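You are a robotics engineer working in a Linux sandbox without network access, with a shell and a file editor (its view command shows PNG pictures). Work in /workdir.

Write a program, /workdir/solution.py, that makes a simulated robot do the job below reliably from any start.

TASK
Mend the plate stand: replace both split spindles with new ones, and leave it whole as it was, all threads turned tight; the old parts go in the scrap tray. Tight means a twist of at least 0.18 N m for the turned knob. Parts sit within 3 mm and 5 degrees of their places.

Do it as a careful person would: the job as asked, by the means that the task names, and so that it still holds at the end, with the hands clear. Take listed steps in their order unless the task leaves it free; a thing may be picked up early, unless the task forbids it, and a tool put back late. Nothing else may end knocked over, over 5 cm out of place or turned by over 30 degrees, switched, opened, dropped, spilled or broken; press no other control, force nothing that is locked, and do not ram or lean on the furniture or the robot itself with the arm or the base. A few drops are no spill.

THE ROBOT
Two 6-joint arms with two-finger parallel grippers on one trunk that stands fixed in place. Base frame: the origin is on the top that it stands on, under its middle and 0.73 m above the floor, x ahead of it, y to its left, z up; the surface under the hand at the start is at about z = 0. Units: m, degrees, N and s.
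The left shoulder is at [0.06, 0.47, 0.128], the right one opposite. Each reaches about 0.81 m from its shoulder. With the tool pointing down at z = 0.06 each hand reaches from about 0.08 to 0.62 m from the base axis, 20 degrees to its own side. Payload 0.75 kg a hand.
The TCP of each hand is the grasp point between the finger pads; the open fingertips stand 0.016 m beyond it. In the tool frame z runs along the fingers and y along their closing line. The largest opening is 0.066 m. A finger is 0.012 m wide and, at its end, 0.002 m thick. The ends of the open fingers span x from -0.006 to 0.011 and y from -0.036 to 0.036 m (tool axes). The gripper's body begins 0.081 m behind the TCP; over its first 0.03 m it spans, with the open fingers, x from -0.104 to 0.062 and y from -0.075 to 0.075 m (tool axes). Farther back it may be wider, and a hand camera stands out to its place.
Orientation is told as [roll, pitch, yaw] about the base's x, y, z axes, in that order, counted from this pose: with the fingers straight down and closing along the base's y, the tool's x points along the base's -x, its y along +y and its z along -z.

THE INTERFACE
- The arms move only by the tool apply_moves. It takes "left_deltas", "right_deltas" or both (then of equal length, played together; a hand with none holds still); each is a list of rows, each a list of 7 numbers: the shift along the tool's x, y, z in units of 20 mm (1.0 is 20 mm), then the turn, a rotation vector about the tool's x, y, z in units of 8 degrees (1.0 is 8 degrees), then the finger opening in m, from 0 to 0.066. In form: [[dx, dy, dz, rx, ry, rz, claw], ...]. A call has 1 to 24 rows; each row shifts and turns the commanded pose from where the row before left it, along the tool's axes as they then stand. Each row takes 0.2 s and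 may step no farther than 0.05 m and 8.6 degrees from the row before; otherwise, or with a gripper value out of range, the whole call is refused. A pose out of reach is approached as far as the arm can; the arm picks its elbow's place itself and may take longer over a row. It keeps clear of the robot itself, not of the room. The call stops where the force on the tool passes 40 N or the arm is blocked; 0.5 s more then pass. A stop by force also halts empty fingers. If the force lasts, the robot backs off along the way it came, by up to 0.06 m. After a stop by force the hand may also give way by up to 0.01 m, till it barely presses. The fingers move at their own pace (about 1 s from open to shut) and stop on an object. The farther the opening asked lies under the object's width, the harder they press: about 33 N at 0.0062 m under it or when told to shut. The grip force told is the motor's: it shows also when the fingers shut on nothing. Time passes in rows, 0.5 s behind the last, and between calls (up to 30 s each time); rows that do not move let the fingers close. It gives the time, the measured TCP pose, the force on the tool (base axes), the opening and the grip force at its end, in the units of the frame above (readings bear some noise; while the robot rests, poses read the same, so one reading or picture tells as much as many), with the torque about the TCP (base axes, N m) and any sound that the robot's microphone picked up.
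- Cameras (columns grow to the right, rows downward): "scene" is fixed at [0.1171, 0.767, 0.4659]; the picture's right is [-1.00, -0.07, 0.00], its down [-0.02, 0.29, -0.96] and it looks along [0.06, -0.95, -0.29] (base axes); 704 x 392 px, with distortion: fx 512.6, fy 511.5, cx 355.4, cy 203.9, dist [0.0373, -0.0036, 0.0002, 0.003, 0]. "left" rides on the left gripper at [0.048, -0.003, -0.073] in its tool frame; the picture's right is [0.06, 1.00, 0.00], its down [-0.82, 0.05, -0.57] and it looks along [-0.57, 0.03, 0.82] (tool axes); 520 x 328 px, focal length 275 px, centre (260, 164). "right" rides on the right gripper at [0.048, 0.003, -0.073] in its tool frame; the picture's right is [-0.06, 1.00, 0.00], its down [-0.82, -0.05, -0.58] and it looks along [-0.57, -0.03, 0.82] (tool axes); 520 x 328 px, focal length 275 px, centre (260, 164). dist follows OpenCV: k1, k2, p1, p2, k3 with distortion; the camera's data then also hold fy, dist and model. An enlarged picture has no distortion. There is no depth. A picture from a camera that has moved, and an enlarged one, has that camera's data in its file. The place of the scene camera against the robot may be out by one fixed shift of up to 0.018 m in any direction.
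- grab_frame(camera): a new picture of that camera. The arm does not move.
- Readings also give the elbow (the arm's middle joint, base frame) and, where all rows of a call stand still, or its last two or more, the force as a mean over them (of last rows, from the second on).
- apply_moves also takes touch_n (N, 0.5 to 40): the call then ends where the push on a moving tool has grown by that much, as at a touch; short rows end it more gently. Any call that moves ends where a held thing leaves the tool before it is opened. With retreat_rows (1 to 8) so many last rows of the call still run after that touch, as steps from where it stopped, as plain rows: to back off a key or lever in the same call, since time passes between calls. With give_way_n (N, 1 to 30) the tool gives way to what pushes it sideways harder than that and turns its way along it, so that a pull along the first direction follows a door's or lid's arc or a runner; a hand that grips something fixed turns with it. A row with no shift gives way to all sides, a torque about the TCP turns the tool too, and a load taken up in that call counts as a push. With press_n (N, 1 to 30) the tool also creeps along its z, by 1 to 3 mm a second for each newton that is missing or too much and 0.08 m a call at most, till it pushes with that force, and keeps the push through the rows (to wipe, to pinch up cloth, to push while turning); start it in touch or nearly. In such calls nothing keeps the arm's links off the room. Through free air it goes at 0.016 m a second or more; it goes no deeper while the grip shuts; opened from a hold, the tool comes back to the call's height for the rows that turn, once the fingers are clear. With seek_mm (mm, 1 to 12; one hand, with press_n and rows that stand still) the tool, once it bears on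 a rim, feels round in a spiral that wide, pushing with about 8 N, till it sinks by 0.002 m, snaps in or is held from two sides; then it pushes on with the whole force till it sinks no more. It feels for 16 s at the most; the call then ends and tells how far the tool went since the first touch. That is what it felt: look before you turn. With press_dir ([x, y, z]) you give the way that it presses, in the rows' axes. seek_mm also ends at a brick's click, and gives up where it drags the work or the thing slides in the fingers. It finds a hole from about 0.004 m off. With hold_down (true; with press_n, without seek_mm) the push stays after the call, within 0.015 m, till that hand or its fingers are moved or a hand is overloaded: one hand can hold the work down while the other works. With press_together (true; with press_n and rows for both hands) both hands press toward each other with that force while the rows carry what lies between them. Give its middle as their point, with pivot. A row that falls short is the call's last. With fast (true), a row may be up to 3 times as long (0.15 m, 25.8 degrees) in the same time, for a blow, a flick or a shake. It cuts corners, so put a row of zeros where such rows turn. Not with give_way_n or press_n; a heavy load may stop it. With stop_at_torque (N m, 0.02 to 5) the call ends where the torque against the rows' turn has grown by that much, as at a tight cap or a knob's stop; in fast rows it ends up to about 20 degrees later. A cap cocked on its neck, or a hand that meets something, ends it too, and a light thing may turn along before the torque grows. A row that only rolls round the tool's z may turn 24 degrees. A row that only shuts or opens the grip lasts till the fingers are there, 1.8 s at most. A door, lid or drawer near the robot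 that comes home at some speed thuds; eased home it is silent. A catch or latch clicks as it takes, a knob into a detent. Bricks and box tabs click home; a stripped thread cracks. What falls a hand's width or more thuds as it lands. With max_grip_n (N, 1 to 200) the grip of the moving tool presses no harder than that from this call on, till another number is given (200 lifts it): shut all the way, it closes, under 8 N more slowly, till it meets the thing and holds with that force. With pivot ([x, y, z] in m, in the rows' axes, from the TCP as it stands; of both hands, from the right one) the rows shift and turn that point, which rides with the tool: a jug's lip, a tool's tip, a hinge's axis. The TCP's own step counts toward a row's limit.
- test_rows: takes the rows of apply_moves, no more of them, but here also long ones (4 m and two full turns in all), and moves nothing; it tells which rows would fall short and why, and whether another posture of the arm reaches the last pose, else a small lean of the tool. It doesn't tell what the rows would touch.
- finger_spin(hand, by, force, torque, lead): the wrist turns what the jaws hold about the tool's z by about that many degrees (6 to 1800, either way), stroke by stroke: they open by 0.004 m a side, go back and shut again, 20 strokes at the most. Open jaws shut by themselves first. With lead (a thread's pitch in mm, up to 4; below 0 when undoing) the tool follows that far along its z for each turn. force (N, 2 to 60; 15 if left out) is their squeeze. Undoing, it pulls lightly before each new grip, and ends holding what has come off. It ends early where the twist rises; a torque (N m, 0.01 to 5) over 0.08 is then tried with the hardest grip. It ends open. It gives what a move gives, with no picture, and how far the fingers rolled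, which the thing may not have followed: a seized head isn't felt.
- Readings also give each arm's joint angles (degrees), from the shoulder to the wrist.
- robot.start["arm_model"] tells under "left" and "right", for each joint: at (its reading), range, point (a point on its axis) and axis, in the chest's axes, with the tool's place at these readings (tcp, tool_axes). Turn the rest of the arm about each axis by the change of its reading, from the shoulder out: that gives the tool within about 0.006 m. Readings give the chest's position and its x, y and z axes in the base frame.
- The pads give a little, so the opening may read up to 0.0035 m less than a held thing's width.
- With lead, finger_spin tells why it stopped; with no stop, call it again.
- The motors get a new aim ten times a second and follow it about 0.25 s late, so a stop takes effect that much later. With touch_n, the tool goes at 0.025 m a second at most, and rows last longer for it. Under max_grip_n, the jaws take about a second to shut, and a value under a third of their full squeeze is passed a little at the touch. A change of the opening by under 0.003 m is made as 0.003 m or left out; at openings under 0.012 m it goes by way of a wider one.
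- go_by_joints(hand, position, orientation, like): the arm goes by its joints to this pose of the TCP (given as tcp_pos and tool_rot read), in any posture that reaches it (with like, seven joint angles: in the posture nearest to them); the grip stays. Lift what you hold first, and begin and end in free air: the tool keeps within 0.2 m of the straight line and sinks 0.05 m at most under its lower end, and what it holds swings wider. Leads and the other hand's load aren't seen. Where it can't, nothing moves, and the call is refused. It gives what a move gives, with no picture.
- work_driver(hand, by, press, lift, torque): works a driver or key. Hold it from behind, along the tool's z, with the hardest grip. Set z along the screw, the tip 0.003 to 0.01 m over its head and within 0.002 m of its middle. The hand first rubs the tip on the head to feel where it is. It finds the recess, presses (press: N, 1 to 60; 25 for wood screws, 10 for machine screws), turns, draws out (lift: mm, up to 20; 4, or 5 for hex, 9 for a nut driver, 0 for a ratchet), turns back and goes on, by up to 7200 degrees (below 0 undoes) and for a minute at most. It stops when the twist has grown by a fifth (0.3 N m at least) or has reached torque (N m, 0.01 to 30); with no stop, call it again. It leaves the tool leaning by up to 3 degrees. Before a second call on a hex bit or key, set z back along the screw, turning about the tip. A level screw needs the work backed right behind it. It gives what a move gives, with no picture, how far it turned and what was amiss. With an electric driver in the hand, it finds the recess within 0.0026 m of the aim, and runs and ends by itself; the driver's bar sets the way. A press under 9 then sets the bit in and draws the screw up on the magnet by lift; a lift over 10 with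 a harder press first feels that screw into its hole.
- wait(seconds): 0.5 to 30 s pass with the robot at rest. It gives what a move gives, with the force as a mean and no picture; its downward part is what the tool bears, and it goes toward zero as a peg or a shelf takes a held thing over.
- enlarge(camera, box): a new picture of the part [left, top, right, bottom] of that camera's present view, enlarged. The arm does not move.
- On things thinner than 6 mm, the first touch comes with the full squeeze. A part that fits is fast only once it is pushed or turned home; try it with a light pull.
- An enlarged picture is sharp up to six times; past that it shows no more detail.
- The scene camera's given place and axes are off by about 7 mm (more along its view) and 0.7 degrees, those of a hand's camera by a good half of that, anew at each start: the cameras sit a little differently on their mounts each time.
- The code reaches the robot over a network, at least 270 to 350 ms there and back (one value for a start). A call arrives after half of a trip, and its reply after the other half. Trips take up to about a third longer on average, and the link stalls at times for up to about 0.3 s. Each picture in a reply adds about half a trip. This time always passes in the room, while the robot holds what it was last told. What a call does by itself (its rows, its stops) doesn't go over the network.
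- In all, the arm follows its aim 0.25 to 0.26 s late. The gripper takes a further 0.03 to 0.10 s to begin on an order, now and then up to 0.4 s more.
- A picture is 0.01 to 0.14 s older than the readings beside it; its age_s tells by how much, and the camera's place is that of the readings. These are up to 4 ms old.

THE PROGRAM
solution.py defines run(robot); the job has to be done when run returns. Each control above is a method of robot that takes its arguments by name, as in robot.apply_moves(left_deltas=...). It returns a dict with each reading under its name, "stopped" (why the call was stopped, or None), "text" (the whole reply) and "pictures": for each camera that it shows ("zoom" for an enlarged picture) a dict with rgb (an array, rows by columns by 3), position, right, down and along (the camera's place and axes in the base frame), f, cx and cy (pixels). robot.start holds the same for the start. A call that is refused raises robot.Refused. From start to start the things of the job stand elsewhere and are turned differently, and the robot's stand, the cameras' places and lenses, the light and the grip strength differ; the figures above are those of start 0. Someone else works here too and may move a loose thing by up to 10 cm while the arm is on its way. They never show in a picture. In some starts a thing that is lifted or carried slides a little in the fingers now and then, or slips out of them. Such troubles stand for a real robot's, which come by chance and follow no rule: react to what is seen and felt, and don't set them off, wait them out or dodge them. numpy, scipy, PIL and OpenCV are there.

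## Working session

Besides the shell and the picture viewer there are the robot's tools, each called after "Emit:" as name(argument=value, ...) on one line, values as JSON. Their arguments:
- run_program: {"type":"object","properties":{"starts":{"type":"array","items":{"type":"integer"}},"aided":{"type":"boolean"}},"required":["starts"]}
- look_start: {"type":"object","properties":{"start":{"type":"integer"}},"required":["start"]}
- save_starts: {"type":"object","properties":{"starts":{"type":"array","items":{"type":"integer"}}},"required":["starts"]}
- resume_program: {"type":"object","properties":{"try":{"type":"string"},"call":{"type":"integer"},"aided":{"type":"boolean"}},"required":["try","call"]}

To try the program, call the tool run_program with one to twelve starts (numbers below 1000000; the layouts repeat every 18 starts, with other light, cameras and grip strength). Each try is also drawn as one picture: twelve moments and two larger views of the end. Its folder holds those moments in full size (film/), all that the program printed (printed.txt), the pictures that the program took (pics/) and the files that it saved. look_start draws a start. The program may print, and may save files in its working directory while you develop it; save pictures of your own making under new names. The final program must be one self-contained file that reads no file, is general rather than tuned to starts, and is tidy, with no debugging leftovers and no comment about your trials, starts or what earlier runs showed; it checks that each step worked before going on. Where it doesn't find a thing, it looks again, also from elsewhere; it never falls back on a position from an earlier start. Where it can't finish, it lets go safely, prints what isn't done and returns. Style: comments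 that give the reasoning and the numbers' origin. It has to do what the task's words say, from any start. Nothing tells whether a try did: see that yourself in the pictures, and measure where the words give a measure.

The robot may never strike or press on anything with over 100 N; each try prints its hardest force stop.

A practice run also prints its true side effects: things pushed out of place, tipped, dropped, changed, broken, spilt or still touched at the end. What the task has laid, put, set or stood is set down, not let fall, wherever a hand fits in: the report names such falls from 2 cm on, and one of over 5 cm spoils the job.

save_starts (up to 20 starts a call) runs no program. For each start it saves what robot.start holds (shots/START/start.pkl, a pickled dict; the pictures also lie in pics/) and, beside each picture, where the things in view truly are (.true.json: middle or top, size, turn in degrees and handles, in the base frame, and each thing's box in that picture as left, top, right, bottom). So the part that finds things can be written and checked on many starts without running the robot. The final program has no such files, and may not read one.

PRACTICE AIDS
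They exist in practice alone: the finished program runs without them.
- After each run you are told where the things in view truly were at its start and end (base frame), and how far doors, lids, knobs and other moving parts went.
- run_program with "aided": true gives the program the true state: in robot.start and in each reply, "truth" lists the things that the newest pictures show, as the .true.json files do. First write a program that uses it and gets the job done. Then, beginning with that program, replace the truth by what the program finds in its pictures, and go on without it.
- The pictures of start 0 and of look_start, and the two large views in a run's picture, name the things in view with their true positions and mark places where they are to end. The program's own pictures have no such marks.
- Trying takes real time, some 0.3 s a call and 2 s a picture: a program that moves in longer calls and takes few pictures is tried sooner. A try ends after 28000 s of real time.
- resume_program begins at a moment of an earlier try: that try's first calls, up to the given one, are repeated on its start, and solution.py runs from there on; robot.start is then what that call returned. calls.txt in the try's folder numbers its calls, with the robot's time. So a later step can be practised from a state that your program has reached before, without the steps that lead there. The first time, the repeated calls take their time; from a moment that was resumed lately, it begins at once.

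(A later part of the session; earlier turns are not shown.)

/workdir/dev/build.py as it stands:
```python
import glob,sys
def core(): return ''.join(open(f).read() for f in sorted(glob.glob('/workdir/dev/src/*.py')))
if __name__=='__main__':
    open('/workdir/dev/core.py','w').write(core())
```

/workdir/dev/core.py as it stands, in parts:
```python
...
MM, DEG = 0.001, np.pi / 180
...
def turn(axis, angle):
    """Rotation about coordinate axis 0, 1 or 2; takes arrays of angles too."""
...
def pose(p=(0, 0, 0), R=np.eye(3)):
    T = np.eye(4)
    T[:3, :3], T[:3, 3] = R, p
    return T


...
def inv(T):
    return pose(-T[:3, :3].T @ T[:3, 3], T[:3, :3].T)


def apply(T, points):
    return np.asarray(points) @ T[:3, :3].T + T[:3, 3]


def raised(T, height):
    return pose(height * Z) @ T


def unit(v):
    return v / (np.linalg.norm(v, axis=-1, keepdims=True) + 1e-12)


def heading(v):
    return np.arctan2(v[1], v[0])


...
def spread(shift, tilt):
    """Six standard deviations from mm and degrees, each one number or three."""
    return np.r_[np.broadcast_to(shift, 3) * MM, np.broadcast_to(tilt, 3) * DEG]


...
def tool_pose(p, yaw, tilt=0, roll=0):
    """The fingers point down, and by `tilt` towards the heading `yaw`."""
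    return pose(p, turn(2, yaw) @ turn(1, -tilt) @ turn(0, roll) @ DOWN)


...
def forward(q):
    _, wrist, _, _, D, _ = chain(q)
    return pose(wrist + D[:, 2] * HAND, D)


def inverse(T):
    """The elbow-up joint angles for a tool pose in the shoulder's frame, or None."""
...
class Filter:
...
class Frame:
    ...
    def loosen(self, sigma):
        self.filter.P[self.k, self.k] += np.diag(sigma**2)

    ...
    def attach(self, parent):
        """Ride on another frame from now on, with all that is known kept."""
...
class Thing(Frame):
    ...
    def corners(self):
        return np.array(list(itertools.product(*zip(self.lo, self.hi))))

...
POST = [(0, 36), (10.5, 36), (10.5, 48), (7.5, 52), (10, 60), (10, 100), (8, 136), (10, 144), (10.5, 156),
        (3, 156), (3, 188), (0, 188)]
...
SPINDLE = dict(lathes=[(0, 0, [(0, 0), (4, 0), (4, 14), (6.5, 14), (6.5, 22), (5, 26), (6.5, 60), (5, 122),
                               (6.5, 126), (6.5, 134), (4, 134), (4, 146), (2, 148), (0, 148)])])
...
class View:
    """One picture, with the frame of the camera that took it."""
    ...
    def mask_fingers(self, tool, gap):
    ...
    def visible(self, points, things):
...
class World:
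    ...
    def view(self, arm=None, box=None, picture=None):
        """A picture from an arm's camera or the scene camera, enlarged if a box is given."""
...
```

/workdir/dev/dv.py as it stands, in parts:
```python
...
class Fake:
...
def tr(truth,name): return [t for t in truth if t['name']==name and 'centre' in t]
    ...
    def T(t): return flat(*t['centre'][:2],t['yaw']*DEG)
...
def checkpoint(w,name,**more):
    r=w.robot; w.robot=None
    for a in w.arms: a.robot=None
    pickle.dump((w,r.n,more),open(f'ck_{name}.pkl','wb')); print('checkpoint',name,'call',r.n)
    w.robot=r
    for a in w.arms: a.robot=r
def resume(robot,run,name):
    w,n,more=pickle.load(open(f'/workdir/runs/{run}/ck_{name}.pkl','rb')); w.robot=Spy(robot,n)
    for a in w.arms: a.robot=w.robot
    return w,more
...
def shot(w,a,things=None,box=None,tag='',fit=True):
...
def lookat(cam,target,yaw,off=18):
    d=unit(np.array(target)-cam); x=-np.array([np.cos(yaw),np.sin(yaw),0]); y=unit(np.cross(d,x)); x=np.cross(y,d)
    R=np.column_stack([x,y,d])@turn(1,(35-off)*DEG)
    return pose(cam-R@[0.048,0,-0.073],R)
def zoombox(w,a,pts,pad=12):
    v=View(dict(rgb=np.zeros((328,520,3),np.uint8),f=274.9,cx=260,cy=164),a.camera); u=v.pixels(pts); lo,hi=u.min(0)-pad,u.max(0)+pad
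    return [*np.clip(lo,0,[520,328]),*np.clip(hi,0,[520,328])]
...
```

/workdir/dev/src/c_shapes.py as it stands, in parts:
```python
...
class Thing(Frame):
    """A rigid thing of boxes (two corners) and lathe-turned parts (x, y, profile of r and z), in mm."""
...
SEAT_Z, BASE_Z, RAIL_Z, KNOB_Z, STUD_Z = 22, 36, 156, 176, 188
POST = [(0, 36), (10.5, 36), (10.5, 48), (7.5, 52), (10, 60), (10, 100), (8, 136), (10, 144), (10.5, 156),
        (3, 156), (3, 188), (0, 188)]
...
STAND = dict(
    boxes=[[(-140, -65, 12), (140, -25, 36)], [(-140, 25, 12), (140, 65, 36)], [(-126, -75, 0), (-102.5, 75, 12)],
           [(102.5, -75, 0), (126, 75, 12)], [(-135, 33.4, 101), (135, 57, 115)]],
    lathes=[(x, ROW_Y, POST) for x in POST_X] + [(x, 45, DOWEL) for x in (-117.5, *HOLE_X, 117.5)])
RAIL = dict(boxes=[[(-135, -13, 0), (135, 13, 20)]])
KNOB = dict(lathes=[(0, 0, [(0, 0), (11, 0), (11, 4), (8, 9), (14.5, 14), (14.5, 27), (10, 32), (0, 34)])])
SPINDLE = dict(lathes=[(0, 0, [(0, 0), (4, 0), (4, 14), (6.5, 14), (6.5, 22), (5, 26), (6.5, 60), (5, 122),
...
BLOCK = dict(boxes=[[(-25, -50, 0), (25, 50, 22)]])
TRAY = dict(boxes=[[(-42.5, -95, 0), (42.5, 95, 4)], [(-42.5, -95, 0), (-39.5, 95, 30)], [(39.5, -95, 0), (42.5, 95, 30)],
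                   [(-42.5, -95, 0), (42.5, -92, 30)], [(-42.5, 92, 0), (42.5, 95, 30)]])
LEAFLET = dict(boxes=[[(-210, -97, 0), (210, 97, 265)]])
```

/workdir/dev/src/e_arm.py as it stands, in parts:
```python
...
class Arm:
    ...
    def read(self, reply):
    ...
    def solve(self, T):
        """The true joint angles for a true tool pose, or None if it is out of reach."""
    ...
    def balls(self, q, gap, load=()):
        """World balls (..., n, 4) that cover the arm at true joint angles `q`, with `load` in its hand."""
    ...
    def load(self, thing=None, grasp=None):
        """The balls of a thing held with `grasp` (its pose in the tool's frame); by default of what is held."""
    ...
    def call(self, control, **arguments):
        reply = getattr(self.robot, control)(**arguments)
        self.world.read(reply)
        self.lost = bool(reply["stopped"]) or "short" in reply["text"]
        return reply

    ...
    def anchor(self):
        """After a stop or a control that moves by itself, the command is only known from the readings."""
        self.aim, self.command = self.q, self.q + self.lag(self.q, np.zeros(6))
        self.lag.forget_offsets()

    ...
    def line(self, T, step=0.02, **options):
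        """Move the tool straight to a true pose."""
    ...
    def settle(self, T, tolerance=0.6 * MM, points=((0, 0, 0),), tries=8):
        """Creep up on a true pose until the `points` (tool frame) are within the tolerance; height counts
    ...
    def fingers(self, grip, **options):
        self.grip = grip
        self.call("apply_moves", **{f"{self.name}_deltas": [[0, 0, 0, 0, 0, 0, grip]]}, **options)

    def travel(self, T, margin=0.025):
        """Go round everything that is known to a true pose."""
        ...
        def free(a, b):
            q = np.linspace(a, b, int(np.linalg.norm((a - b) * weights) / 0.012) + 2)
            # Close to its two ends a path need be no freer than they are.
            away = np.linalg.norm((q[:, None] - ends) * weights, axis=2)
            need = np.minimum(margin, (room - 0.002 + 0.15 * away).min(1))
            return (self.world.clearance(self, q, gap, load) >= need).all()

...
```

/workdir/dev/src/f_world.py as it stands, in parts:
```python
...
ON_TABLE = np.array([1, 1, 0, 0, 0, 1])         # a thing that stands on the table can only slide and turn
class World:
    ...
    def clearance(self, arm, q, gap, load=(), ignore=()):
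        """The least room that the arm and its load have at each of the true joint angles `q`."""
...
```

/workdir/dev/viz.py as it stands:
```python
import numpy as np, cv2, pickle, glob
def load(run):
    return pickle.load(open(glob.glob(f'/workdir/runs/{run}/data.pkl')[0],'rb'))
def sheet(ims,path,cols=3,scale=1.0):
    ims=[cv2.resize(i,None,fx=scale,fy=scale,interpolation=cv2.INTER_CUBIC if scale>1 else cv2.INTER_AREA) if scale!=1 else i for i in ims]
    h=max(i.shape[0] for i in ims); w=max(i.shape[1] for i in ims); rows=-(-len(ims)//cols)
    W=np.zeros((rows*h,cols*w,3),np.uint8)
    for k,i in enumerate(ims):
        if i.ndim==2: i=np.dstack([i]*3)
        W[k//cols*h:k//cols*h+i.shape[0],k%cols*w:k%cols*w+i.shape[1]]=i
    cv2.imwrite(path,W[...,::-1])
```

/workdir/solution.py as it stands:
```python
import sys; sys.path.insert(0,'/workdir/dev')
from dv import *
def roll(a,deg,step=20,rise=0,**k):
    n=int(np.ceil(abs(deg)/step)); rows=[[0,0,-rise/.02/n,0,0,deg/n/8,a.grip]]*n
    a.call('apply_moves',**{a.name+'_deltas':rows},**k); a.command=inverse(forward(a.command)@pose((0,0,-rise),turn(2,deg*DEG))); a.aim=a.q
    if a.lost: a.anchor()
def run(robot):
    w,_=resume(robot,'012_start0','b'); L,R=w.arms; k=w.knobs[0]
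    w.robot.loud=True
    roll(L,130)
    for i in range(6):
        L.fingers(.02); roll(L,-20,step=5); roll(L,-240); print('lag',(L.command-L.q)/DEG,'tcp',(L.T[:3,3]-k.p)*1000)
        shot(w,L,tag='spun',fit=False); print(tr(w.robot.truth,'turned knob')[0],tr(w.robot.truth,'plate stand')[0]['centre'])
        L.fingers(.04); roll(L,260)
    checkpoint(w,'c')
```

Emit:
resume_program(try="012_start0", call=24, aided=true)

```text
start 0: the program ran to its end; ended at 110 s after 37 calls; force stops 0; side effects: none; picture: runs/013_start0/film.png
truly, at the start (base frame, m): plate stand middle [0.367, -0.047, 0.094], turned -90.0 degrees; top rail middle [0.322, -0.047, 0.166], turned -90.0 degrees; spindle middle [0.107, 0.15, 0.082], turned -118.0 degrees; spindle middle [0.322, -0.024, 0.096], turned -90.0 degrees; spindle middle [0.153, 0.126, 0.082], turned -18.0 degrees; spindle middle [0.322, -0.118, 0.096], turned -90.0 degrees; turned knob middle [0.322, 0.071, 0.193], turned -90.0 degrees; turned knob middle [0.322, -0.165, 0.193], turned -90.0 degrees; split spindle middle [0.322, 0.023, 0.096], turned -90.0 degrees; split spindle middle [0.322, -0.071, 0.096], turned -90.0 degrees; scrap tray top [0.26, -0.255, 0.004], turned -90.0 degrees; spindle block middle [0.13, 0.138, 0.011], turned -118.0 degrees; scrap tray middle [0.26, -0.255, 0.015], turned -90.0 degrees; plate stand leaflet middle [0.577, 0.017, 0.133], turned -93.0 degrees
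truly, at the end (base frame, m): plate stand middle [0.369, -0.049, 0.094], turned -90.0 degrees; top rail middle [0.324, -0.048, 0.166], turned -90.0 degrees; spindle middle [0.107, 0.15, 0.082], turned -118.0 degrees; spindle middle [0.324, -0.025, 0.096], turned -90.0 degrees; spindle middle [0.153, 0.126, 0.082], turned -18.0 degrees; spindle middle [0.323, -0.119, 0.096], turned -90.0 degrees; turned knob middle [0.325, 0.07, 0.198], turned 21.0 degrees; turned knob middle [0.323, -0.166, 0.193], turned -90.0 degrees; split spindle middle [0.324, 0.022, 0.096], turned -90.0 degrees; split spindle middle [0.324, -0.072, 0.096], turned -90.0 degrees; scrap tray top [0.26, -0.255, 0.004], turned -90.0 degrees; plate stand leaflet middle [0.577, 0.017, 0.133], turned -93.0 degrees; spindle block middle [0.13, 0.138, 0.011], turned -118.0 degrees; scrap tray middle [0.26, -0.255, 0.015], turned -90.0 degrees
 0.0766, 0.2039] [-0.8, -3.2, -162.7] F [0.2, 0.5, 1.2] [-0.12, -0.05, -0.12] gap 0.0274 32.7  
   #46 79.8 apply_moves left  [0.3238, 0.0749, 0.2044] [3.2, 1.2, 76.7] F [-2.4, 2.5, -0.1] [0.16, 0.15, -0.07] gap 0.0274 32.3  
lag [ 0.19 -0.73 -0.46  0.03 -0.04 -0.81] tcp [ 0.92 -1.39 27.85]
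{'name': 'turned knob', 'centre': [0.325, 0.07, 0.196], 'size': [0.029, 0.029, 0.034], 'yaw': -138.0, 'tilt': 0, 'foot_top_z': [0.179, 0.213]} [0.369, -0.049, 0.094]
   #48 81.7 apply_moves left  [0.3252, 0.0748, 0.2043] [2.9, 1.2, 77.6] F [2.9, -3.9, 2.3] [0.02, 0.07, -0.04] gap 0.0403 0.1  
   #49 85.4 apply_moves left  [0.3247, 0.0755, 0.2041] [0.5, -3.3, 177.9] F [-1.6, 1.7, -0.2] [-0.03, -0.11, 0.08] gap 0.0403 0.0  
   #50 87.4 apply_moves left  [0.3245, 0.0763, 0.204] [0.3, -3.4, 177.9] F [4.2, -6.3, 8.3] [0.05, 0.14, 0.03] gap 0.0266 32.1  
   #51 89.1 apply_moves left  [0.3245, 0.0763, 0.2041] [-0.8, -3.4, -162.5] F [2.3, -1.6, 4.3] [0.02, 0.17, -0.1] gap 0.0266 32.6  
   #52 92.3 apply_moves left  [0.3244, 0.0761, 0.2046] [3.3, 1.0, 77.1] F [-1.7, 3.8, 0.4] [0.0, 0.02, -0.08] gap 0.0266 31.9  
lag [ 0.08 -0.73 -0.41 -0.04 -0.27 -0.52] tcp [ 1.53 -0.18 28.05]
{'name': 'turned knob', 'centre': [0.325, 0.07, 0.197], 'size': [0.029, 0.029, 0.034], 'yaw': 120.0, 'tilt': 0, 'foot_top_z': [0.18, 0.214]} [0.369, -0.049, 0.094]
   #54 94.3 apply_moves left  [0.3252, 0.075, 0.2041] [3.1, 1.1, 77.6] F [2.5, -5.0, 2.7] [0.02, 0.09, -0.08] gap 0.0396 0.1  
   #55 97.8 apply_moves left  [0.3255, 0.0752, 0.2036] [0.5, -3.2, 178.5] F [2.0, -4.8, 3.7] [0.03, 0.06, 0.07] gap 0.0396 0.1  
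   #56 99.8 apply_moves left  [0.3252, 0.0761, 0.2034] [0.3, -3.3, 177.8] F [-3.3, 3.7, 0.1] [-0.03, -0.1, 0.04] gap 0.0269 32.4  
   #57 101.4 apply_moves left  [0.3253, 0.0764, 0.2035] [-0.8, -3.3, -162.7] F [-2.8, 4.7, 0.2] [-0.12, -0.13, -0.13] gap 0.0269 32.6  
   #58 104.7 apply_moves left  [0.324, 0.0751, 0.2042] [3.2, 1.1, 77.0] F [-0.3, -0.1, 2.2] [0.1, 0.09, -0.08] gap 0.0269 31.9  
lag [ 0.18 -0.75 -0.45 -0.04 -0.07 -0.52] tcp [ 1.12 -1.19 27.66]
{'name': 'turned knob', 'centre': [0.325, 0.07, 0.198], 'size': [0.029, 0.029, 0.034], 'yaw': 21.0, 'tilt': 0, 'foot_top_z': [0.181, 0.215]} [0.369, -0.049, 0.094]
   #60 106.6 apply_moves left  [0.3249, 0.0756, 0.2041] [3.0, 1.0, 77.5] F [-0.5, 0.6, 0.2] [0.04, 0.08, -0.08] gap 0.0398 0.1  
   #61 110.0 apply_moves left  [0.3246, 0.076, 0.2039] [0.3, -3.3, 178.1] F [-3.0, 3.5, -1.0] [-0.02, -0.07, 0.1] gap 0.0398 0.1  
checkpoint c call 61
```

```bash
cd /workdir; python3 - <<'EOF'
s=open('solution.py').read()
a=s.index("def run")
s=s[:a]+'''def run(robot):
    w,_=resume(robot,'013_start0','c'); L,R=w.arms; k=w.knobs[0]; p0=k.p.copy()
    R.travel(lookat(p0+[-.11,-.12,.03],p0,-20*DEG+heading([.11,.12]),off=10),margin=.015) if False else None
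    for i in range(9):
        L.fingers(.02); roll(L,-260,rise=.0009); print('lag',(L.command-L.q)/DEG,'tcp',(L.T[:3,3]-p0)*1000,L.gap,L.force)
        v=w.view(None,[220,200,300,260]); cv2.imwrite(f'z{i}.jpg',v.rgb[...,::-1]); print(w.robot.n,tr(w.robot.truth,'turned knob')[0],tr(w.robot.truth,'plate stand')[0]['centre'])
        checkpoint(w,f's{i}')
        L.fingers(.04); roll(L,260)
'''
open('solution.py','w').write(s)
EOF
```

```text
(no output)
```

Emit:
resume_program(try="013_start0", call=61, aided=true)

```text
start 0: the program ran to its end; ended at 208 s after 45 calls; force stops 0; side effects: none; picture: runs/014_start0/film.png
truly, at the start (base frame, m): plate stand middle [0.367, -0.047, 0.094], turned -90.0 degrees; top rail middle [0.322, -0.047, 0.166], turned -90.0 degrees; spindle middle [0.107, 0.15, 0.082], turned -118.0 degrees; spindle middle [0.322, -0.024, 0.096], turned -90.0 degrees; spindle middle [0.153, 0.126, 0.082], turned -18.0 degrees; spindle middle [0.322, -0.118, 0.096], turned -90.0 degrees; turned knob middle [0.322, 0.071, 0.193], turned -90.0 degrees; turned knob middle [0.322, -0.165, 0.193], turned -90.0 degrees; split spindle middle [0.322, 0.023, 0.096], turned -90.0 degrees; split spindle middle [0.322, -0.071, 0.096], turned -90.0 degrees; scrap tray top [0.26, -0.255, 0.004], turned -90.0 degrees; spindle block middle [0.13, 0.138, 0.011], turned -118.0 degrees; scrap tray middle [0.26, -0.255, 0.015], turned -90.0 degrees; plate stand leaflet middle [0.577, 0.017, 0.133], turned -93.0 degrees
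truly, at the end (base frame, m): plate stand middle [0.369, -0.048, 0.094], turned -91.0 degrees; top rail middle [0.324, -0.048, 0.166], turned -91.0 degrees; spindle middle [0.107, 0.15, 0.082], turned -118.0 degrees; spindle middle [0.324, -0.024, 0.096], turned -91.0 degrees; spindle middle [0.153, 0.126, 0.082], turned -18.0 degrees; spindle middle [0.323, -0.118, 0.096], turned -91.0 degrees; turned knob middle [0.325, 0.07, 0.199], turned -167.0 degrees; turned knob middle [0.323, -0.166, 0.193], turned -91.0 degrees; split spindle middle [0.325, 0.022, 0.096], turned -91.0 degrees; split spindle middle [0.324, -0.072, 0.096], turned -91.0 degrees; scrap tray top [0.26, -0.255, 0.004], turned -90.0 degrees; plate stand leaflet middle [0.577, 0.017, 0.133], turned -93.0 degrees; spindle block middle [0.13, 0.138, 0.011], turned -118.0 degrees; scrap tray middle [0.26, -0.255, 0.015], turned -90.0 degrees
77 -0.49  0.03 -0.09 -0.52] tcp [ 1.62 -0.69 28.25] 0.0271 [-5.9  7.   0.6]
64 {'name': 'turned knob', 'centre': [0.325, 0.07, 0.198], 'size': [0.029, 0.029, 0.034], 'yaw': -79.0, 'tilt': 0, 'foot_top_z': [0.181, 0.215]} [0.369, -0.049, 0.094]
checkpoint s0 call 64
lag [ 0.13 -0.72 -0.56  0.1  -0.   -0.66] tcp [ 1.12 -1.1  29.14] 0.0266 [-4.   5.5 -1.9]
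69 {'name': 'turned knob', 'centre': [0.325, 0.07, 0.199], 'size': [0.029, 0.029, 0.034], 'yaw': 179.0, 'tilt': 0, 'foot_top_z': [0.182, 0.216]} [0.369, -0.049, 0.094]
checkpoint s1 call 69
lag [ 0.11 -0.74 -0.45 -0.11 -0.41 -0.19] tcp [ 1.33  0.29 30.46] 0.0271 [-2.8  4.4 -0.3]
74 {'name': 'turned knob', 'centre': [0.325, 0.07, 0.2], 'size': [0.029, 0.029, 0.034], 'yaw': 79.0, 'tilt': 1, 'foot_top_z': [0.183, 0.217]} [0.369, -0.048, 0.094]
checkpoint s2 call 74
lag [ 0.16 -0.83 -0.34 -0.04 -0.24 -0.34] tcp [ 1.41 -0.94 31.27] 0.0271 [-2.6  2.9  0.3]
79 {'name': 'turned knob', 'centre': [0.325, 0.07, 0.2], 'size': [0.029, 0.029, 0.034], 'yaw': -23.0, 'tilt': 0, 'foot_top_z': [0.183, 0.217]} [0.369, -0.048, 0.094]
checkpoint s3 call 79
lag [ 0.09 -0.8  -0.22 -0.04 -0.39 -0.5 ] tcp [ 1.82 -0.46 32.97] 0.0266 [-1.5  1.6  0.3]
84 {'name': 'turned knob', 'centre': [0.325, 0.07, 0.201], 'size': [0.029, 0.029, 0.034], 'yaw': -124.0, 'tilt': 0, 'foot_top_z': [0.184, 0.218]} [0.369, -0.048, 0.094]
checkpoint s4 call 84
lag [ 0.05 -0.9  -0.05  0.02 -0.55 -0.63] tcp [ 2.01 -0.48 33.97] 0.0276 [-2.7  3.5 -2.2]
89 {'name': 'turned knob', 'centre': [0.325, 0.07, 0.2], 'size': [0.029, 0.029, 0.034], 'yaw': 136.0, 'tilt': 1, 'foot_top_z': [0.183, 0.218]} [0.369, -0.048, 0.094]
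checkpoint s5 call 89
lag [ 0.06 -0.81 -0.13  0.03 -0.4  -0.42] tcp [ 2.01 -0.69 35.18] 0.0271 [ 3.3 -4.4  4.2]
94 {'name': 'turned knob', 'centre': [0.325, 0.07, 0.201], 'size': [0.029, 0.029, 0.034], 'yaw': 35.0, 'tilt': 0, 'foot_top_z': [0.183, 0.218]} [0.369, -0.048, 0.094]
checkpoint s6 call 94
lag [ 0.08 -0.87  0.02 -0.04 -0.56 -0.4 ] tcp [ 2.11 -0.62 36.39] 0.0269 [ 0.5 -1.3  1.8]
99 {'name': 'turned knob', 'centre': [0.325, 0.07, 0.2], 'size': [0.029, 0.029, 0.034], 'yaw': -66.0, 'tilt': 0, 'foot_top_z': [0.183, 0.218]} [0.369, -0.048, 0.094]
checkpoint s7 call 99
lag [ 0.14 -0.84  0.2   0.03 -0.72 -0.62] tcp [ 1.5  -0.95 38.49] 0.0276 [-5.   5.9 -1.1]
104 {'name': 'turned knob', 'centre': [0.325, 0.07, 0.201], 'size': [0.029, 0.029, 0.034], 'yaw': -167.0, 'tilt': 0, 'foot_top_z': [0.184, 0.218]} [0.369, -0.048, 0.094]
checkpoint s8 call 104
```

```bash
cd /workdir/dev/src; cat >> f_world.py <<'EOF'

    def vantage(self, arm, points, distance, elevation, azimuth=None):
        """A free tool pose from which the arm's camera sees the points, within the given ranges of
        distance (m), elevation and azimuth (degrees; the camera's bearing from the points). Or None."""
        target, options, other = np.mean(points, 0), [], self.other(arm)
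        solids = [t for t in self.things if t.known and t is not arm.held]
        view = View(dict(rgb=np.zeros((328, 520, 3), np.uint8), f=275, cx=260, cy=164), arm.camera)
        view.mask_fingers(arm.T, arm.grip)
        view.balls = np.vstack([self.pole, other.balls(other.q_true, other.gap)])
        for _ in range(500):
            up, around = (self.rng.uniform(*r) * DEG for r in (elevation, azimuth or (-180, 180)))
            # The target goes 17 degrees above the picture's middle, where the fingers leave most free.
            R = turn(2, around) @ turn(1, -up - np.pi / 2) @ turn(2, self.rng.normal(np.pi / 2, 0.5)) @ turn(0, -17 * DEG)
            camera = pose(target + turn(2, around) @ turn(1, -up) @ X * self.rng.uniform(*distance), R)
            T = camera @ inv(arm.camera.local)
            q = arm.solve(T)
            if q is not None and self.clearance(arm, q, arm.grip, arm.load()) > 0.03 and q[1] > -20 * DEG:
                view.T = camera
                options.append((view.visible(points, solids).mean() - 0.05 * np.linalg.norm(q - arm.q_true), T))
                if len(options) == 25:
                    break
        return max(options, key=lambda o: o[0])[1] if options else None
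EOF
cd ..; python3 build.py; cat >> dv.py <<'EOF'
def roll(a,deg,step=22,rise=0,**k):
    n=int(np.ceil(abs(deg)/step)); rows=[[0,0,-rise/.02/n,0,0,deg/n/8,a.grip]]*n
    a.call('apply_moves',**{a.name+'_deltas':rows},**k); a.command=inverse(forward(a.command)@pose((0,0,-rise),turn(2,deg*DEG))); a.aim=a.q
    if a.lost: a.anchor()
def hold(a,t,sig):
    t.attach(a.tool); t.loosen(sig); a.held=t
def drop(a,parent,sig):
    a.held.attach(parent); a.held.loosen(sig); a.held=None
def show(w,name):
    for t in tr(w.robot.truth,name): print('   truth',name,t['centre'],t['yaw'],t['tilt'],t['foot_top_z'])
EOF
cat > /workdir/solution.py <<'EOF'
import sys; sys.path.insert(0,'/workdir/dev')
from dv import *
def run(robot):
    w,_=resume(robot,'014_start0','s5'); L,R=w.arms; k=w.knobs[0]; k.local=raised(k.local,.0075); w.stand.loosen(spread(2,1)*ON_TABLE)
    hold(L,k,spread((2,2,1),(1,1,0)))
    L.line(raised(L.T,.03),step=.005); shot(w,L,tag='lifted'); show(w,'turned knob'); show(w,'top rail'); print(k.local[:3,3]*1000)
    L.travel(tool_pose((.24,.06,.27),-90*DEG)); shot(w,L)
    for az in((-120,-60),(-170,-120),(-60,-20)):
        T=w.vantage(R,apply(k.T,k.corners()*1.05),(.15,.2),(-8,3),az)
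        if T is None: print('no view'); continue
        R.travel(T); shot(w,R); shot(w,R,box=zoombox(w,R,apply(k.T,k.corners()),pad=8),tag='knobzoom',fit=False)
    P=apply(w.stand.T,[[-.118,-.06,.17],[-.118,-.03,.195]])
    T=w.vantage(R,P,(.15,.2),(0,15)); R.travel(T); shot(w,R); shot(w,R,box=zoombox(w,R,P,pad=8),tag='stud',fit=False)
    # park knob
    spot=np.array([.24,.25,0]); yaw=heading(spot-L.shoulder[:3,3]); T=tool_pose(spot+[0,0,.027],yaw)
    L.travel(raised(T,.04)); shot(w,L,fit=False); L.line(raised(T,.003),step=.01); print(k.p*1000)
    w.robot.loud=True
    for dz in(0,-.002,-.004): L.line(raised(T,dz),touching=True); print(k.p*1000)
    L.fingers(.045); drop(L,None,spread(1,1)); L.anchor(); w.robot.loud=False
    L.line(raised(T,.06)); shot(w,L); show(w,'turned knob'); print(k.p*1000)
    L.travel(tool_pose((.22,.40,.28),0))
    k=w.knobs[1]; yaw=heading(k.p-R.shoulder[:3,3]); G=lambda dz:tool_pose(apply(k.T,[0,0,.027+dz]),yaw+130*DEG*-1)
    R.travel(G(.06)); shot(w,R,tag='above'); R.fingers(.045); R.line(G(.0),step=.008); shot(w,R); print(R.settle(G(0),.0008),R.q/DEG)
    for i in range(11):
        R.fingers(.02); roll(R,-260,rise=.0007)
        if i<10: R.fingers(.04); roll(R,260)
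    w.stand.loosen(spread(2,1)*ON_TABLE); k.local=raised(k.local,.007); hold(R,k,spread((2,2,1),(1,1,0)))
    R.line(raised(R.T,.03),step=.005); shot(w,R,tag='lifted'); show(w,'turned knob'); show(w,'top rail'); print(k.local[:3,3]*1000)
    spot=np.array([.14,-.25,0]); yaw=heading(spot-R.shoulder[:3,3]); T=tool_pose(spot+[0,0,.027],yaw)
    R.travel(raised(T,.04)); R.line(raised(T,-.002),step=.01,touching=True); R.fingers(.045); drop(R,None,spread(1,1)); R.anchor()
    R.line(raised(T,.06)); shot(w,R); show(w,'turned knob')
    checkpoint(w,'d')
EOF
```

```text
(no output)
```

Emit:
resume_program(try="014_start0", call=89, aided=true)

```text
start 0: the program crashed; ended at 194 s after 9 calls; force stops 0; side effects: plates knob0 is still touched; picture: runs/015_start0/film.png
truly, at the start (base frame, m): plate stand middle [0.367, -0.047, 0.094], turned -90.0 degrees; top rail middle [0.322, -0.047, 0.166], turned -90.0 degrees; spindle middle [0.107, 0.15, 0.082], turned -118.0 degrees; spindle middle [0.322, -0.024, 0.096], turned -90.0 degrees; spindle middle [0.153, 0.126, 0.082], turned -18.0 degrees; spindle middle [0.322, -0.118, 0.096], turned -90.0 degrees; turned knob middle [0.322, 0.071, 0.193], turned -90.0 degrees; turned knob middle [0.322, -0.165, 0.193], turned -90.0 degrees; split spindle middle [0.322, 0.023, 0.096], turned -90.0 degrees; split spindle middle [0.322, -0.071, 0.096], turned -90.0 degrees; scrap tray top [0.26, -0.255, 0.004], turned -90.0 degrees; spindle block middle [0.13, 0.138, 0.011], turned -118.0 degrees; scrap tray middle [0.26, -0.255, 0.015], turned -90.0 degrees; plate stand leaflet middle [0.577, 0.017, 0.133], turned -93.0 degrees
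truly, at the end (base frame, m): plate stand middle [0.369, -0.048, 0.094], turned -91.0 degrees; top rail middle [0.324, -0.048, 0.166], turned -91.0 degrees; spindle middle [0.107, 0.15, 0.082], turned -118.0 degrees; spindle middle [0.324, -0.024, 0.096], turned -91.0 degrees; spindle middle [0.153, 0.126, 0.082], turned -18.0 degrees; spindle middle [0.323, -0.118, 0.096], turned -91.0 degrees; turned knob middle [0.24, 0.059, 0.264], turned -27.0 degrees; turned knob middle [0.323, -0.166, 0.193], turned -91.0 degrees; split spindle middle [0.324, 0.023, 0.096], turned -91.0 degrees; split spindle middle [0.324, -0.072, 0.096], turned -91.0 degrees; scrap tray top [0.26, -0.255, 0.004], turned -90.0 degrees; spindle block middle [0.13, 0.138, 0.011], turned -118.0 degrees; scrap tray middle [0.26, -0.255, 0.015], turned -90.0 degrees; plate stand leaflet middle [0.577, 0.017, 0.133], turned -93.0 degrees
#91 pic lifted left shift [ 0.2  -0.15  0.16] sur 2.5 plate s:165/0.80 knob:64/0.84 spindle:55/0.82 new spi:42/0.82
   truth turned knob [0.325, 0.071, 0.23] 136.0 1 [0.213, 0.247]
   truth turned knob [0.323, -0.166, 0.193] -91.0 0 [0.176, 0.21]
   truth top rail [0.324, -0.048, 0.166] -91.0 0 [0.156, 0.176]
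[-1.63 -0.02 26.89]
#94 pic  left shift [-0.93  0.65  0.16] sur 1.4 plate s:328/0.78 knob:64/0.84 scrap t:135/0.80
#97 pic  right shift [-9.09  3.64  4.22] sur 2.7 plate s:68/0.75 knob:38/0.73 spindle:33/0.83 new spi:24/0.86 new spi:60/0.85
no view
no view
Traceback (most recent call last):
  File "solution.py", line 13, in run
    T=w.vantage(R,P,(.15,.2),(0,15)); R.travel(T); shot(w,R); shot(w,R,box=zoombox(w,R,P,pad=8),tag='stud',fit=False)
                                      ~~~~~~~~^^^
  File "/workdir/dev/core.py", line 802, in travel
    goal = self.solve(T)
  File "/workdir/dev/core.py", line 697, in solve
    q = inverse(inv(self.base.T) @ T @ inv(self.tool.local))
                ~~~~~~~~~~~~~~~~~^~~
ValueError: matmul: Input operand 1 does not have enough dimensions (has 0, gufunc core with signature (n?,k),(k,m?)->(n?,m?) requires 1)
```

```bash
cd /workdir/runs/015_start0; ls; python3 -c "
import sys; sys.path.insert(0,'/workdir/dev')
from viz import *
sheet([cv2.imread(f'o{n:03d}.jpg')[...,::-1] for n in (91,94,97,98)],'/tmp/a.png',cols=2,scale=.9)"
```

```text
calls.txt
film
film.png
o091.jpg
o094.jpg
o097.jpg
o098.jpg
pics
printed.txt
solution.py
v091.pkl
v094.pkl
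v097.pkl
v098.pkl
```

View /tmp/a.png

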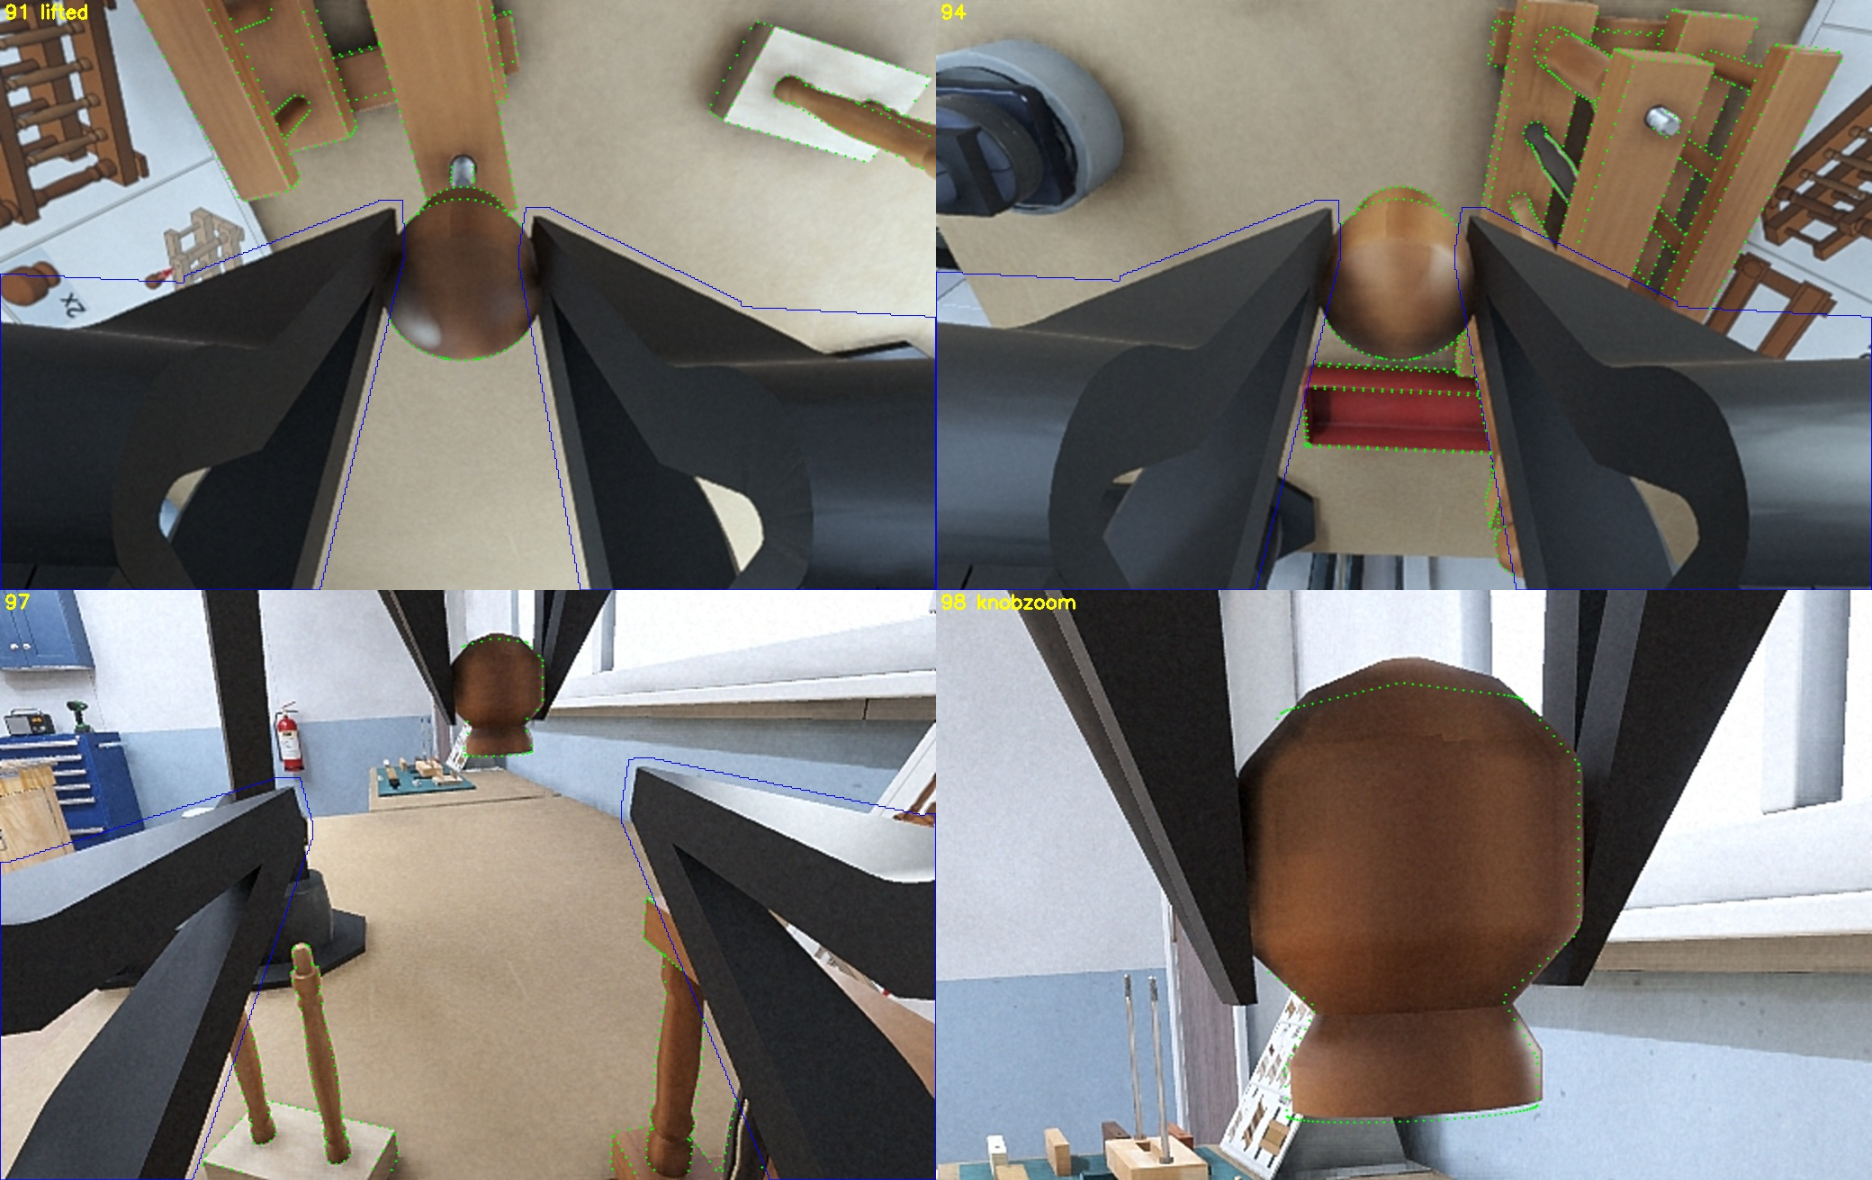

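```bash
cd /workdir/dev; cat >> dv.py <<'EOF'
def rect(path,idx,xy=(0,0),z=(-3,38),r=18,s=14,prof=None):
    d=pickle.load(open(path,'rb')); T=d['things'][idx][1]@pose(np.array([*xy,0])*MM); C=d['T']; e=apply(inv(T),C[:3,3]); u=unit(np.cross(Z,e))
    rr,zz=np.meshgrid(np.arange(-r,r,1/s),np.arange(z[1],z[0],-1/s)); P=apply(inv(C)@T,(rr[...,None]*u+zz[...,None]*Z)*MM); m=(P[...,:2]/P[...,2:]*d['f']+d['centre']).astype(np.float32)
    im=cv2.remap(d['rgb'],m[...,0],m[...,1],cv2.INTER_CUBIC); im=np.clip(255*(im/255.)**.7,0,255).astype(np.uint8)
    print('elev',np.degrees(np.arctan2(e[2]-np.mean(z)*MM,np.hypot(*e[:2]))),'dist',np.linalg.norm(e))
    for k in range(int(np.ceil(z[0]/5))*5,z[1],5):
        y=int((z[1]-k)*s); cv2.line(im,(0,y),(12,y),(255,0,0),1); cv2.putText(im,str(k),(14,y+4),0,.4,(255,0,0))
    for k in range(-15,16,5):
        x=int((k+r)*s); cv2.line(im,(x,0),(x,10),(255,0,0),1)
    if prof is not None:
        for sg in(-1,1): cv2.polylines(im,[np.array([[(sg*a+r)*s,(z[1]-b)*s] for a,b in prof]).round().astype(np.int32)],False,(0,255,0),1)
    return im
EOF
python3 - <<'EOF'
import sys; sys.path.insert(0,'/workdir/dev')
from dv import *
K=[(0,0),(11,0),(11,4),(8.7,7.3),(14.5,13.5),(14.5,25.5),(10.5,31),(4,34),(0,34.5)]
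sp=SPINDLE['lathes'][0][2]
ims=[rect('/workdir/runs/015_start0/v098.pkl',2,prof=K,s=20)]
ims+=[rect('/workdir/runs/009_start0/v016.pkl',5,z=(5,85),r=11,s=10,prof=sp),rect('/workdir/runs/009_start0/v017.pkl',5,z=(65,145),r=11,s=10,prof=sp),rect('/workdir/runs/009_start0/v017.pkl',7,z=(65,145),r=11,s=10,prof=sp)]
ims+=[rect('/workdir/runs/015_start0/v097.pkl',k,z=(5,155),r=11,s=5.4,prof=sp) for k in(10,11)]
ims+=[rect('/workdir/runs/009_start0/v012.pkl',0,xy=(x,-45),z=(25,165),r=18,s=5.8,prof=POST) for x in(-118,118)]
H=max(i.shape[0] for i in ims); cv2.imwrite('/tmp/a.png',np.hstack([np.pad(i,((0,H-i.shape[0]),(0,4),(0,0))) for i in ims])[...,::-1])
EOF
```

```text
elev -1.174120923911464 dist 0.16873463267357422
elev 38.52539098128895 dist 0.2717692008022565
elev 25.381124761030957 dist 0.2712249759757789
elev 18.59995104365744 dist 0.32897454360394907
elev 32.40178778392935 dist 0.3700894372589757
elev 35.945252209783085 dist 0.34439901846981125
elev 42.07839787646708 dist 0.25758525501726
elev 21.867853564490435 dist 0.3770401466065931
```

View /tmp/a.png

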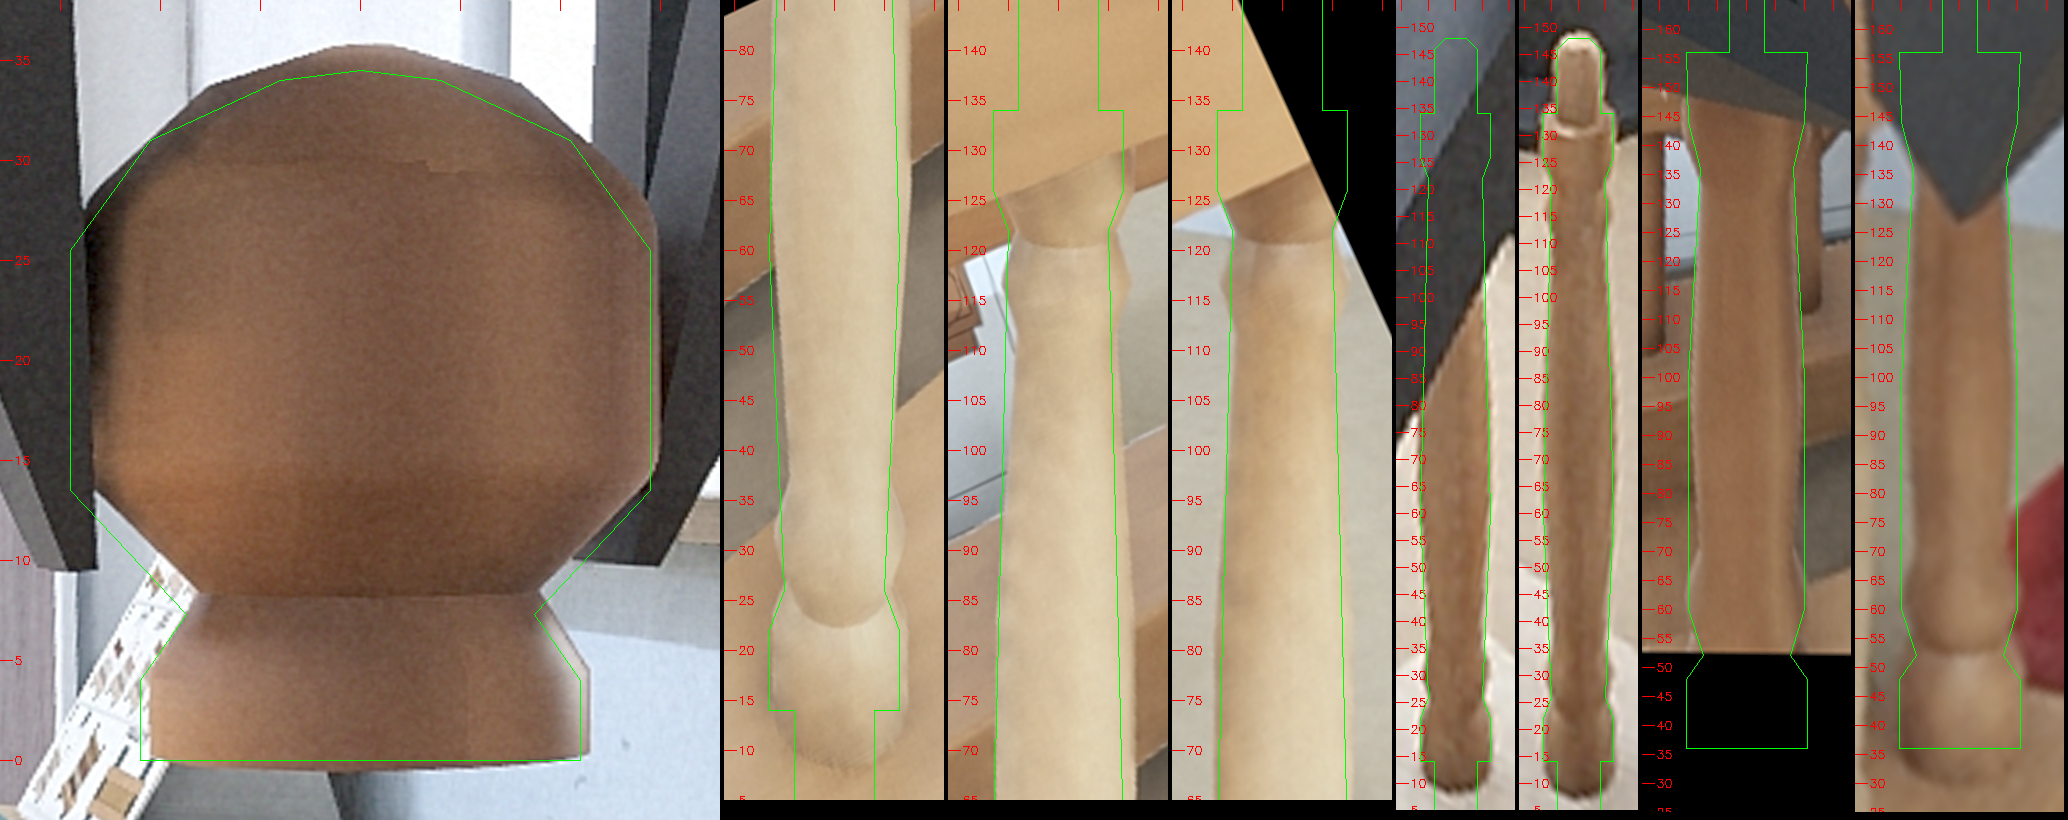

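```bash
cd /workdir/dev/src; python3 - <<'EOF'
s=open('c_shapes.py').read()
a=s.index("POST = ["); b=s.index("DOWEL = ")
s=s[:a]+'''POST = [(0, 36), (10.5, 36), (10.5, 52), (8, 57), (10.3, 63), (8.3, 71), (10, 96), (8.3, 121), (10.3, 129), (8, 135),
        (10.5, 140), (10.5, 156), (3, 156), (3, 188), (0, 188)]
'''+s[b:]
a=s.index("KNOB = dict"); b=s.index("BLOCK = ")
s=s[:a]+'''KNOB = dict(lathes=[(0, 0, [(0, 0), (11, 0), (11, 4), (8.5, 8), (14.5, 14), (14.5, 26.3), (8, 33), (0, 35)])])
HALF_SPINDLE = [(0, 0), (3, 0), (4, 1.5), (4, 14), (6.5, 14), (6.5, 22), (4.8, 26), (6.2, 31), (5, 37), (6.5, 64)]
SPINDLE = dict(lathes=[(0, 0, HALF_SPINDLE + [(r, 148 - z) for r, z in HALF_SPINDLE[::-1]])])
'''+s[b:]
open('c_shapes.py','w').write(s)
EOF
cd ..; python3 build.py; cat >> dv.py <<'EOF'
def reshape(w):
    for t in w.things:
        sh={'plate stand':STAND,'top rail':RAIL,'knob':KNOB,'spindle':SPINDLE,'new spindle':SPINDLE,'spindle block':BLOCK,'scrap tray':TRAY,'leaflet':LEAFLET}[t.name]
        n=Thing(Filter(),t.name,**sh)
        for k in('boxes','lathes','hulls','lo','hi'): setattr(t,k,getattr(n,k))
_resume=resume
def resume(robot,run,name):
    w,m=_resume(robot,run,name); reshape(w); return w,m
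EOF
cat > /workdir/solution.py <<'EOF'
import sys; sys.path.insert(0,'/workdir/dev')
from dv import *
def run(robot):
    w,_=resume(robot,'014_start0','s5'); L,R=w.arms; k=w.knobs[0]; k.local=raised(k.local,.0075); w.stand.loosen(spread(2,1)*ON_TABLE)
    hold(L,k,spread((2,2,1),(1,1,0)))
    L.line(raised(L.T,.03),step=.005); shot(w,L,tag='lifted'); print(k.local[:3,3]*1000)
    spot=np.array([.24,.25,0]); yaw=heading(spot-L.shoulder[:3,3]); T=tool_pose(spot+[0,0,.027],yaw)
    L.travel(raised(T,.04)); shot(w,L,fit=False); L.line(raised(T,.003),step=.01); print(k.p*1000)
    w.robot.loud=True
    for dz in(0,-.002,-.004): L.line(raised(T,dz),touching=True); print(k.p*1000)
    L.fingers(.045); drop(L,None,spread(1,1)); L.anchor(); w.robot.loud=False
    L.line(raised(T,.06)); shot(w,L); show(w,'turned knob'); print(k.p*1000)
    L.travel(tool_pose((.22,.40,.28),0))
    k=w.knobs[1]; yaw=heading(k.p-R.shoulder[:3,3]); G=lambda dz:tool_pose(apply(k.T,[0,0,.027+dz]),yaw+130*DEG*-1)
    R.travel(G(.07)); shot(w,R,tag='above'); R.fingers(.045); R.line(G(.03)); shot(w,R); R.line(G(.0),step=.008); shot(w,R); print(R.settle(G(0),.0008),R.q/DEG)
    for i in range(11):
        R.fingers(.02); roll(R,-260,rise=.0007)
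        if i<10: R.fingers(.04); roll(R,260)
    w.stand.loosen(spread(2,1)*ON_TABLE); k.local=raised(k.local,.007); hold(R,k,spread((2,2,1),(1,1,0)))
    R.line(raised(R.T,.03),step=.005); shot(w,R,tag='lifted'); show(w,'turned knob'); show(w,'top rail'); print(k.local[:3,3]*1000)
    spot=np.array([.14,-.25,0]); yaw=heading(spot-R.shoulder[:3,3]); T=tool_pose(spot+[0,0,.027],yaw)
    R.travel(raised(T,.04)); R.line(raised(T,-.002),step=.01,touching=True); R.fingers(.045); drop(R,None,spread(1,1)); R.anchor()
    R.line(raised(T,.06)); shot(w,R); show(w,'turned knob')
    checkpoint(w,'d')
    # rail with the right hand
    r=w.rail; G=lambda dz:tool_pose(apply(r.T,[0,0,.016+dz]),heading(r.T[:3,0])+np.pi)
    R.travel(G(.07)); shot(w,R,tag='rail'); R.line(G(.03)); shot(w,R); R.line(G(0),step=.008); shot(w,R); T=G(0); print(R.settle(T,.0008,points=[(.1,0,0),(-.1,0,0)]))
    R.fingers(.018); hold(R,r,spread(1,1)); w.robot.loud=True
    R.line(raised(T,.008),step=.004); shot(w,R); show(w,'top rail'); show(w,'spindle'); show(w,'split spindle')
    R.line(raised(T,.045),step=.006); shot(w,R); show(w,'top rail'); show(w,'spindle'); show(w,'split spindle'); print(r.p); w.robot.loud=False
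    checkpoint(w,'e')
EOF
```

```text
(no output)
```

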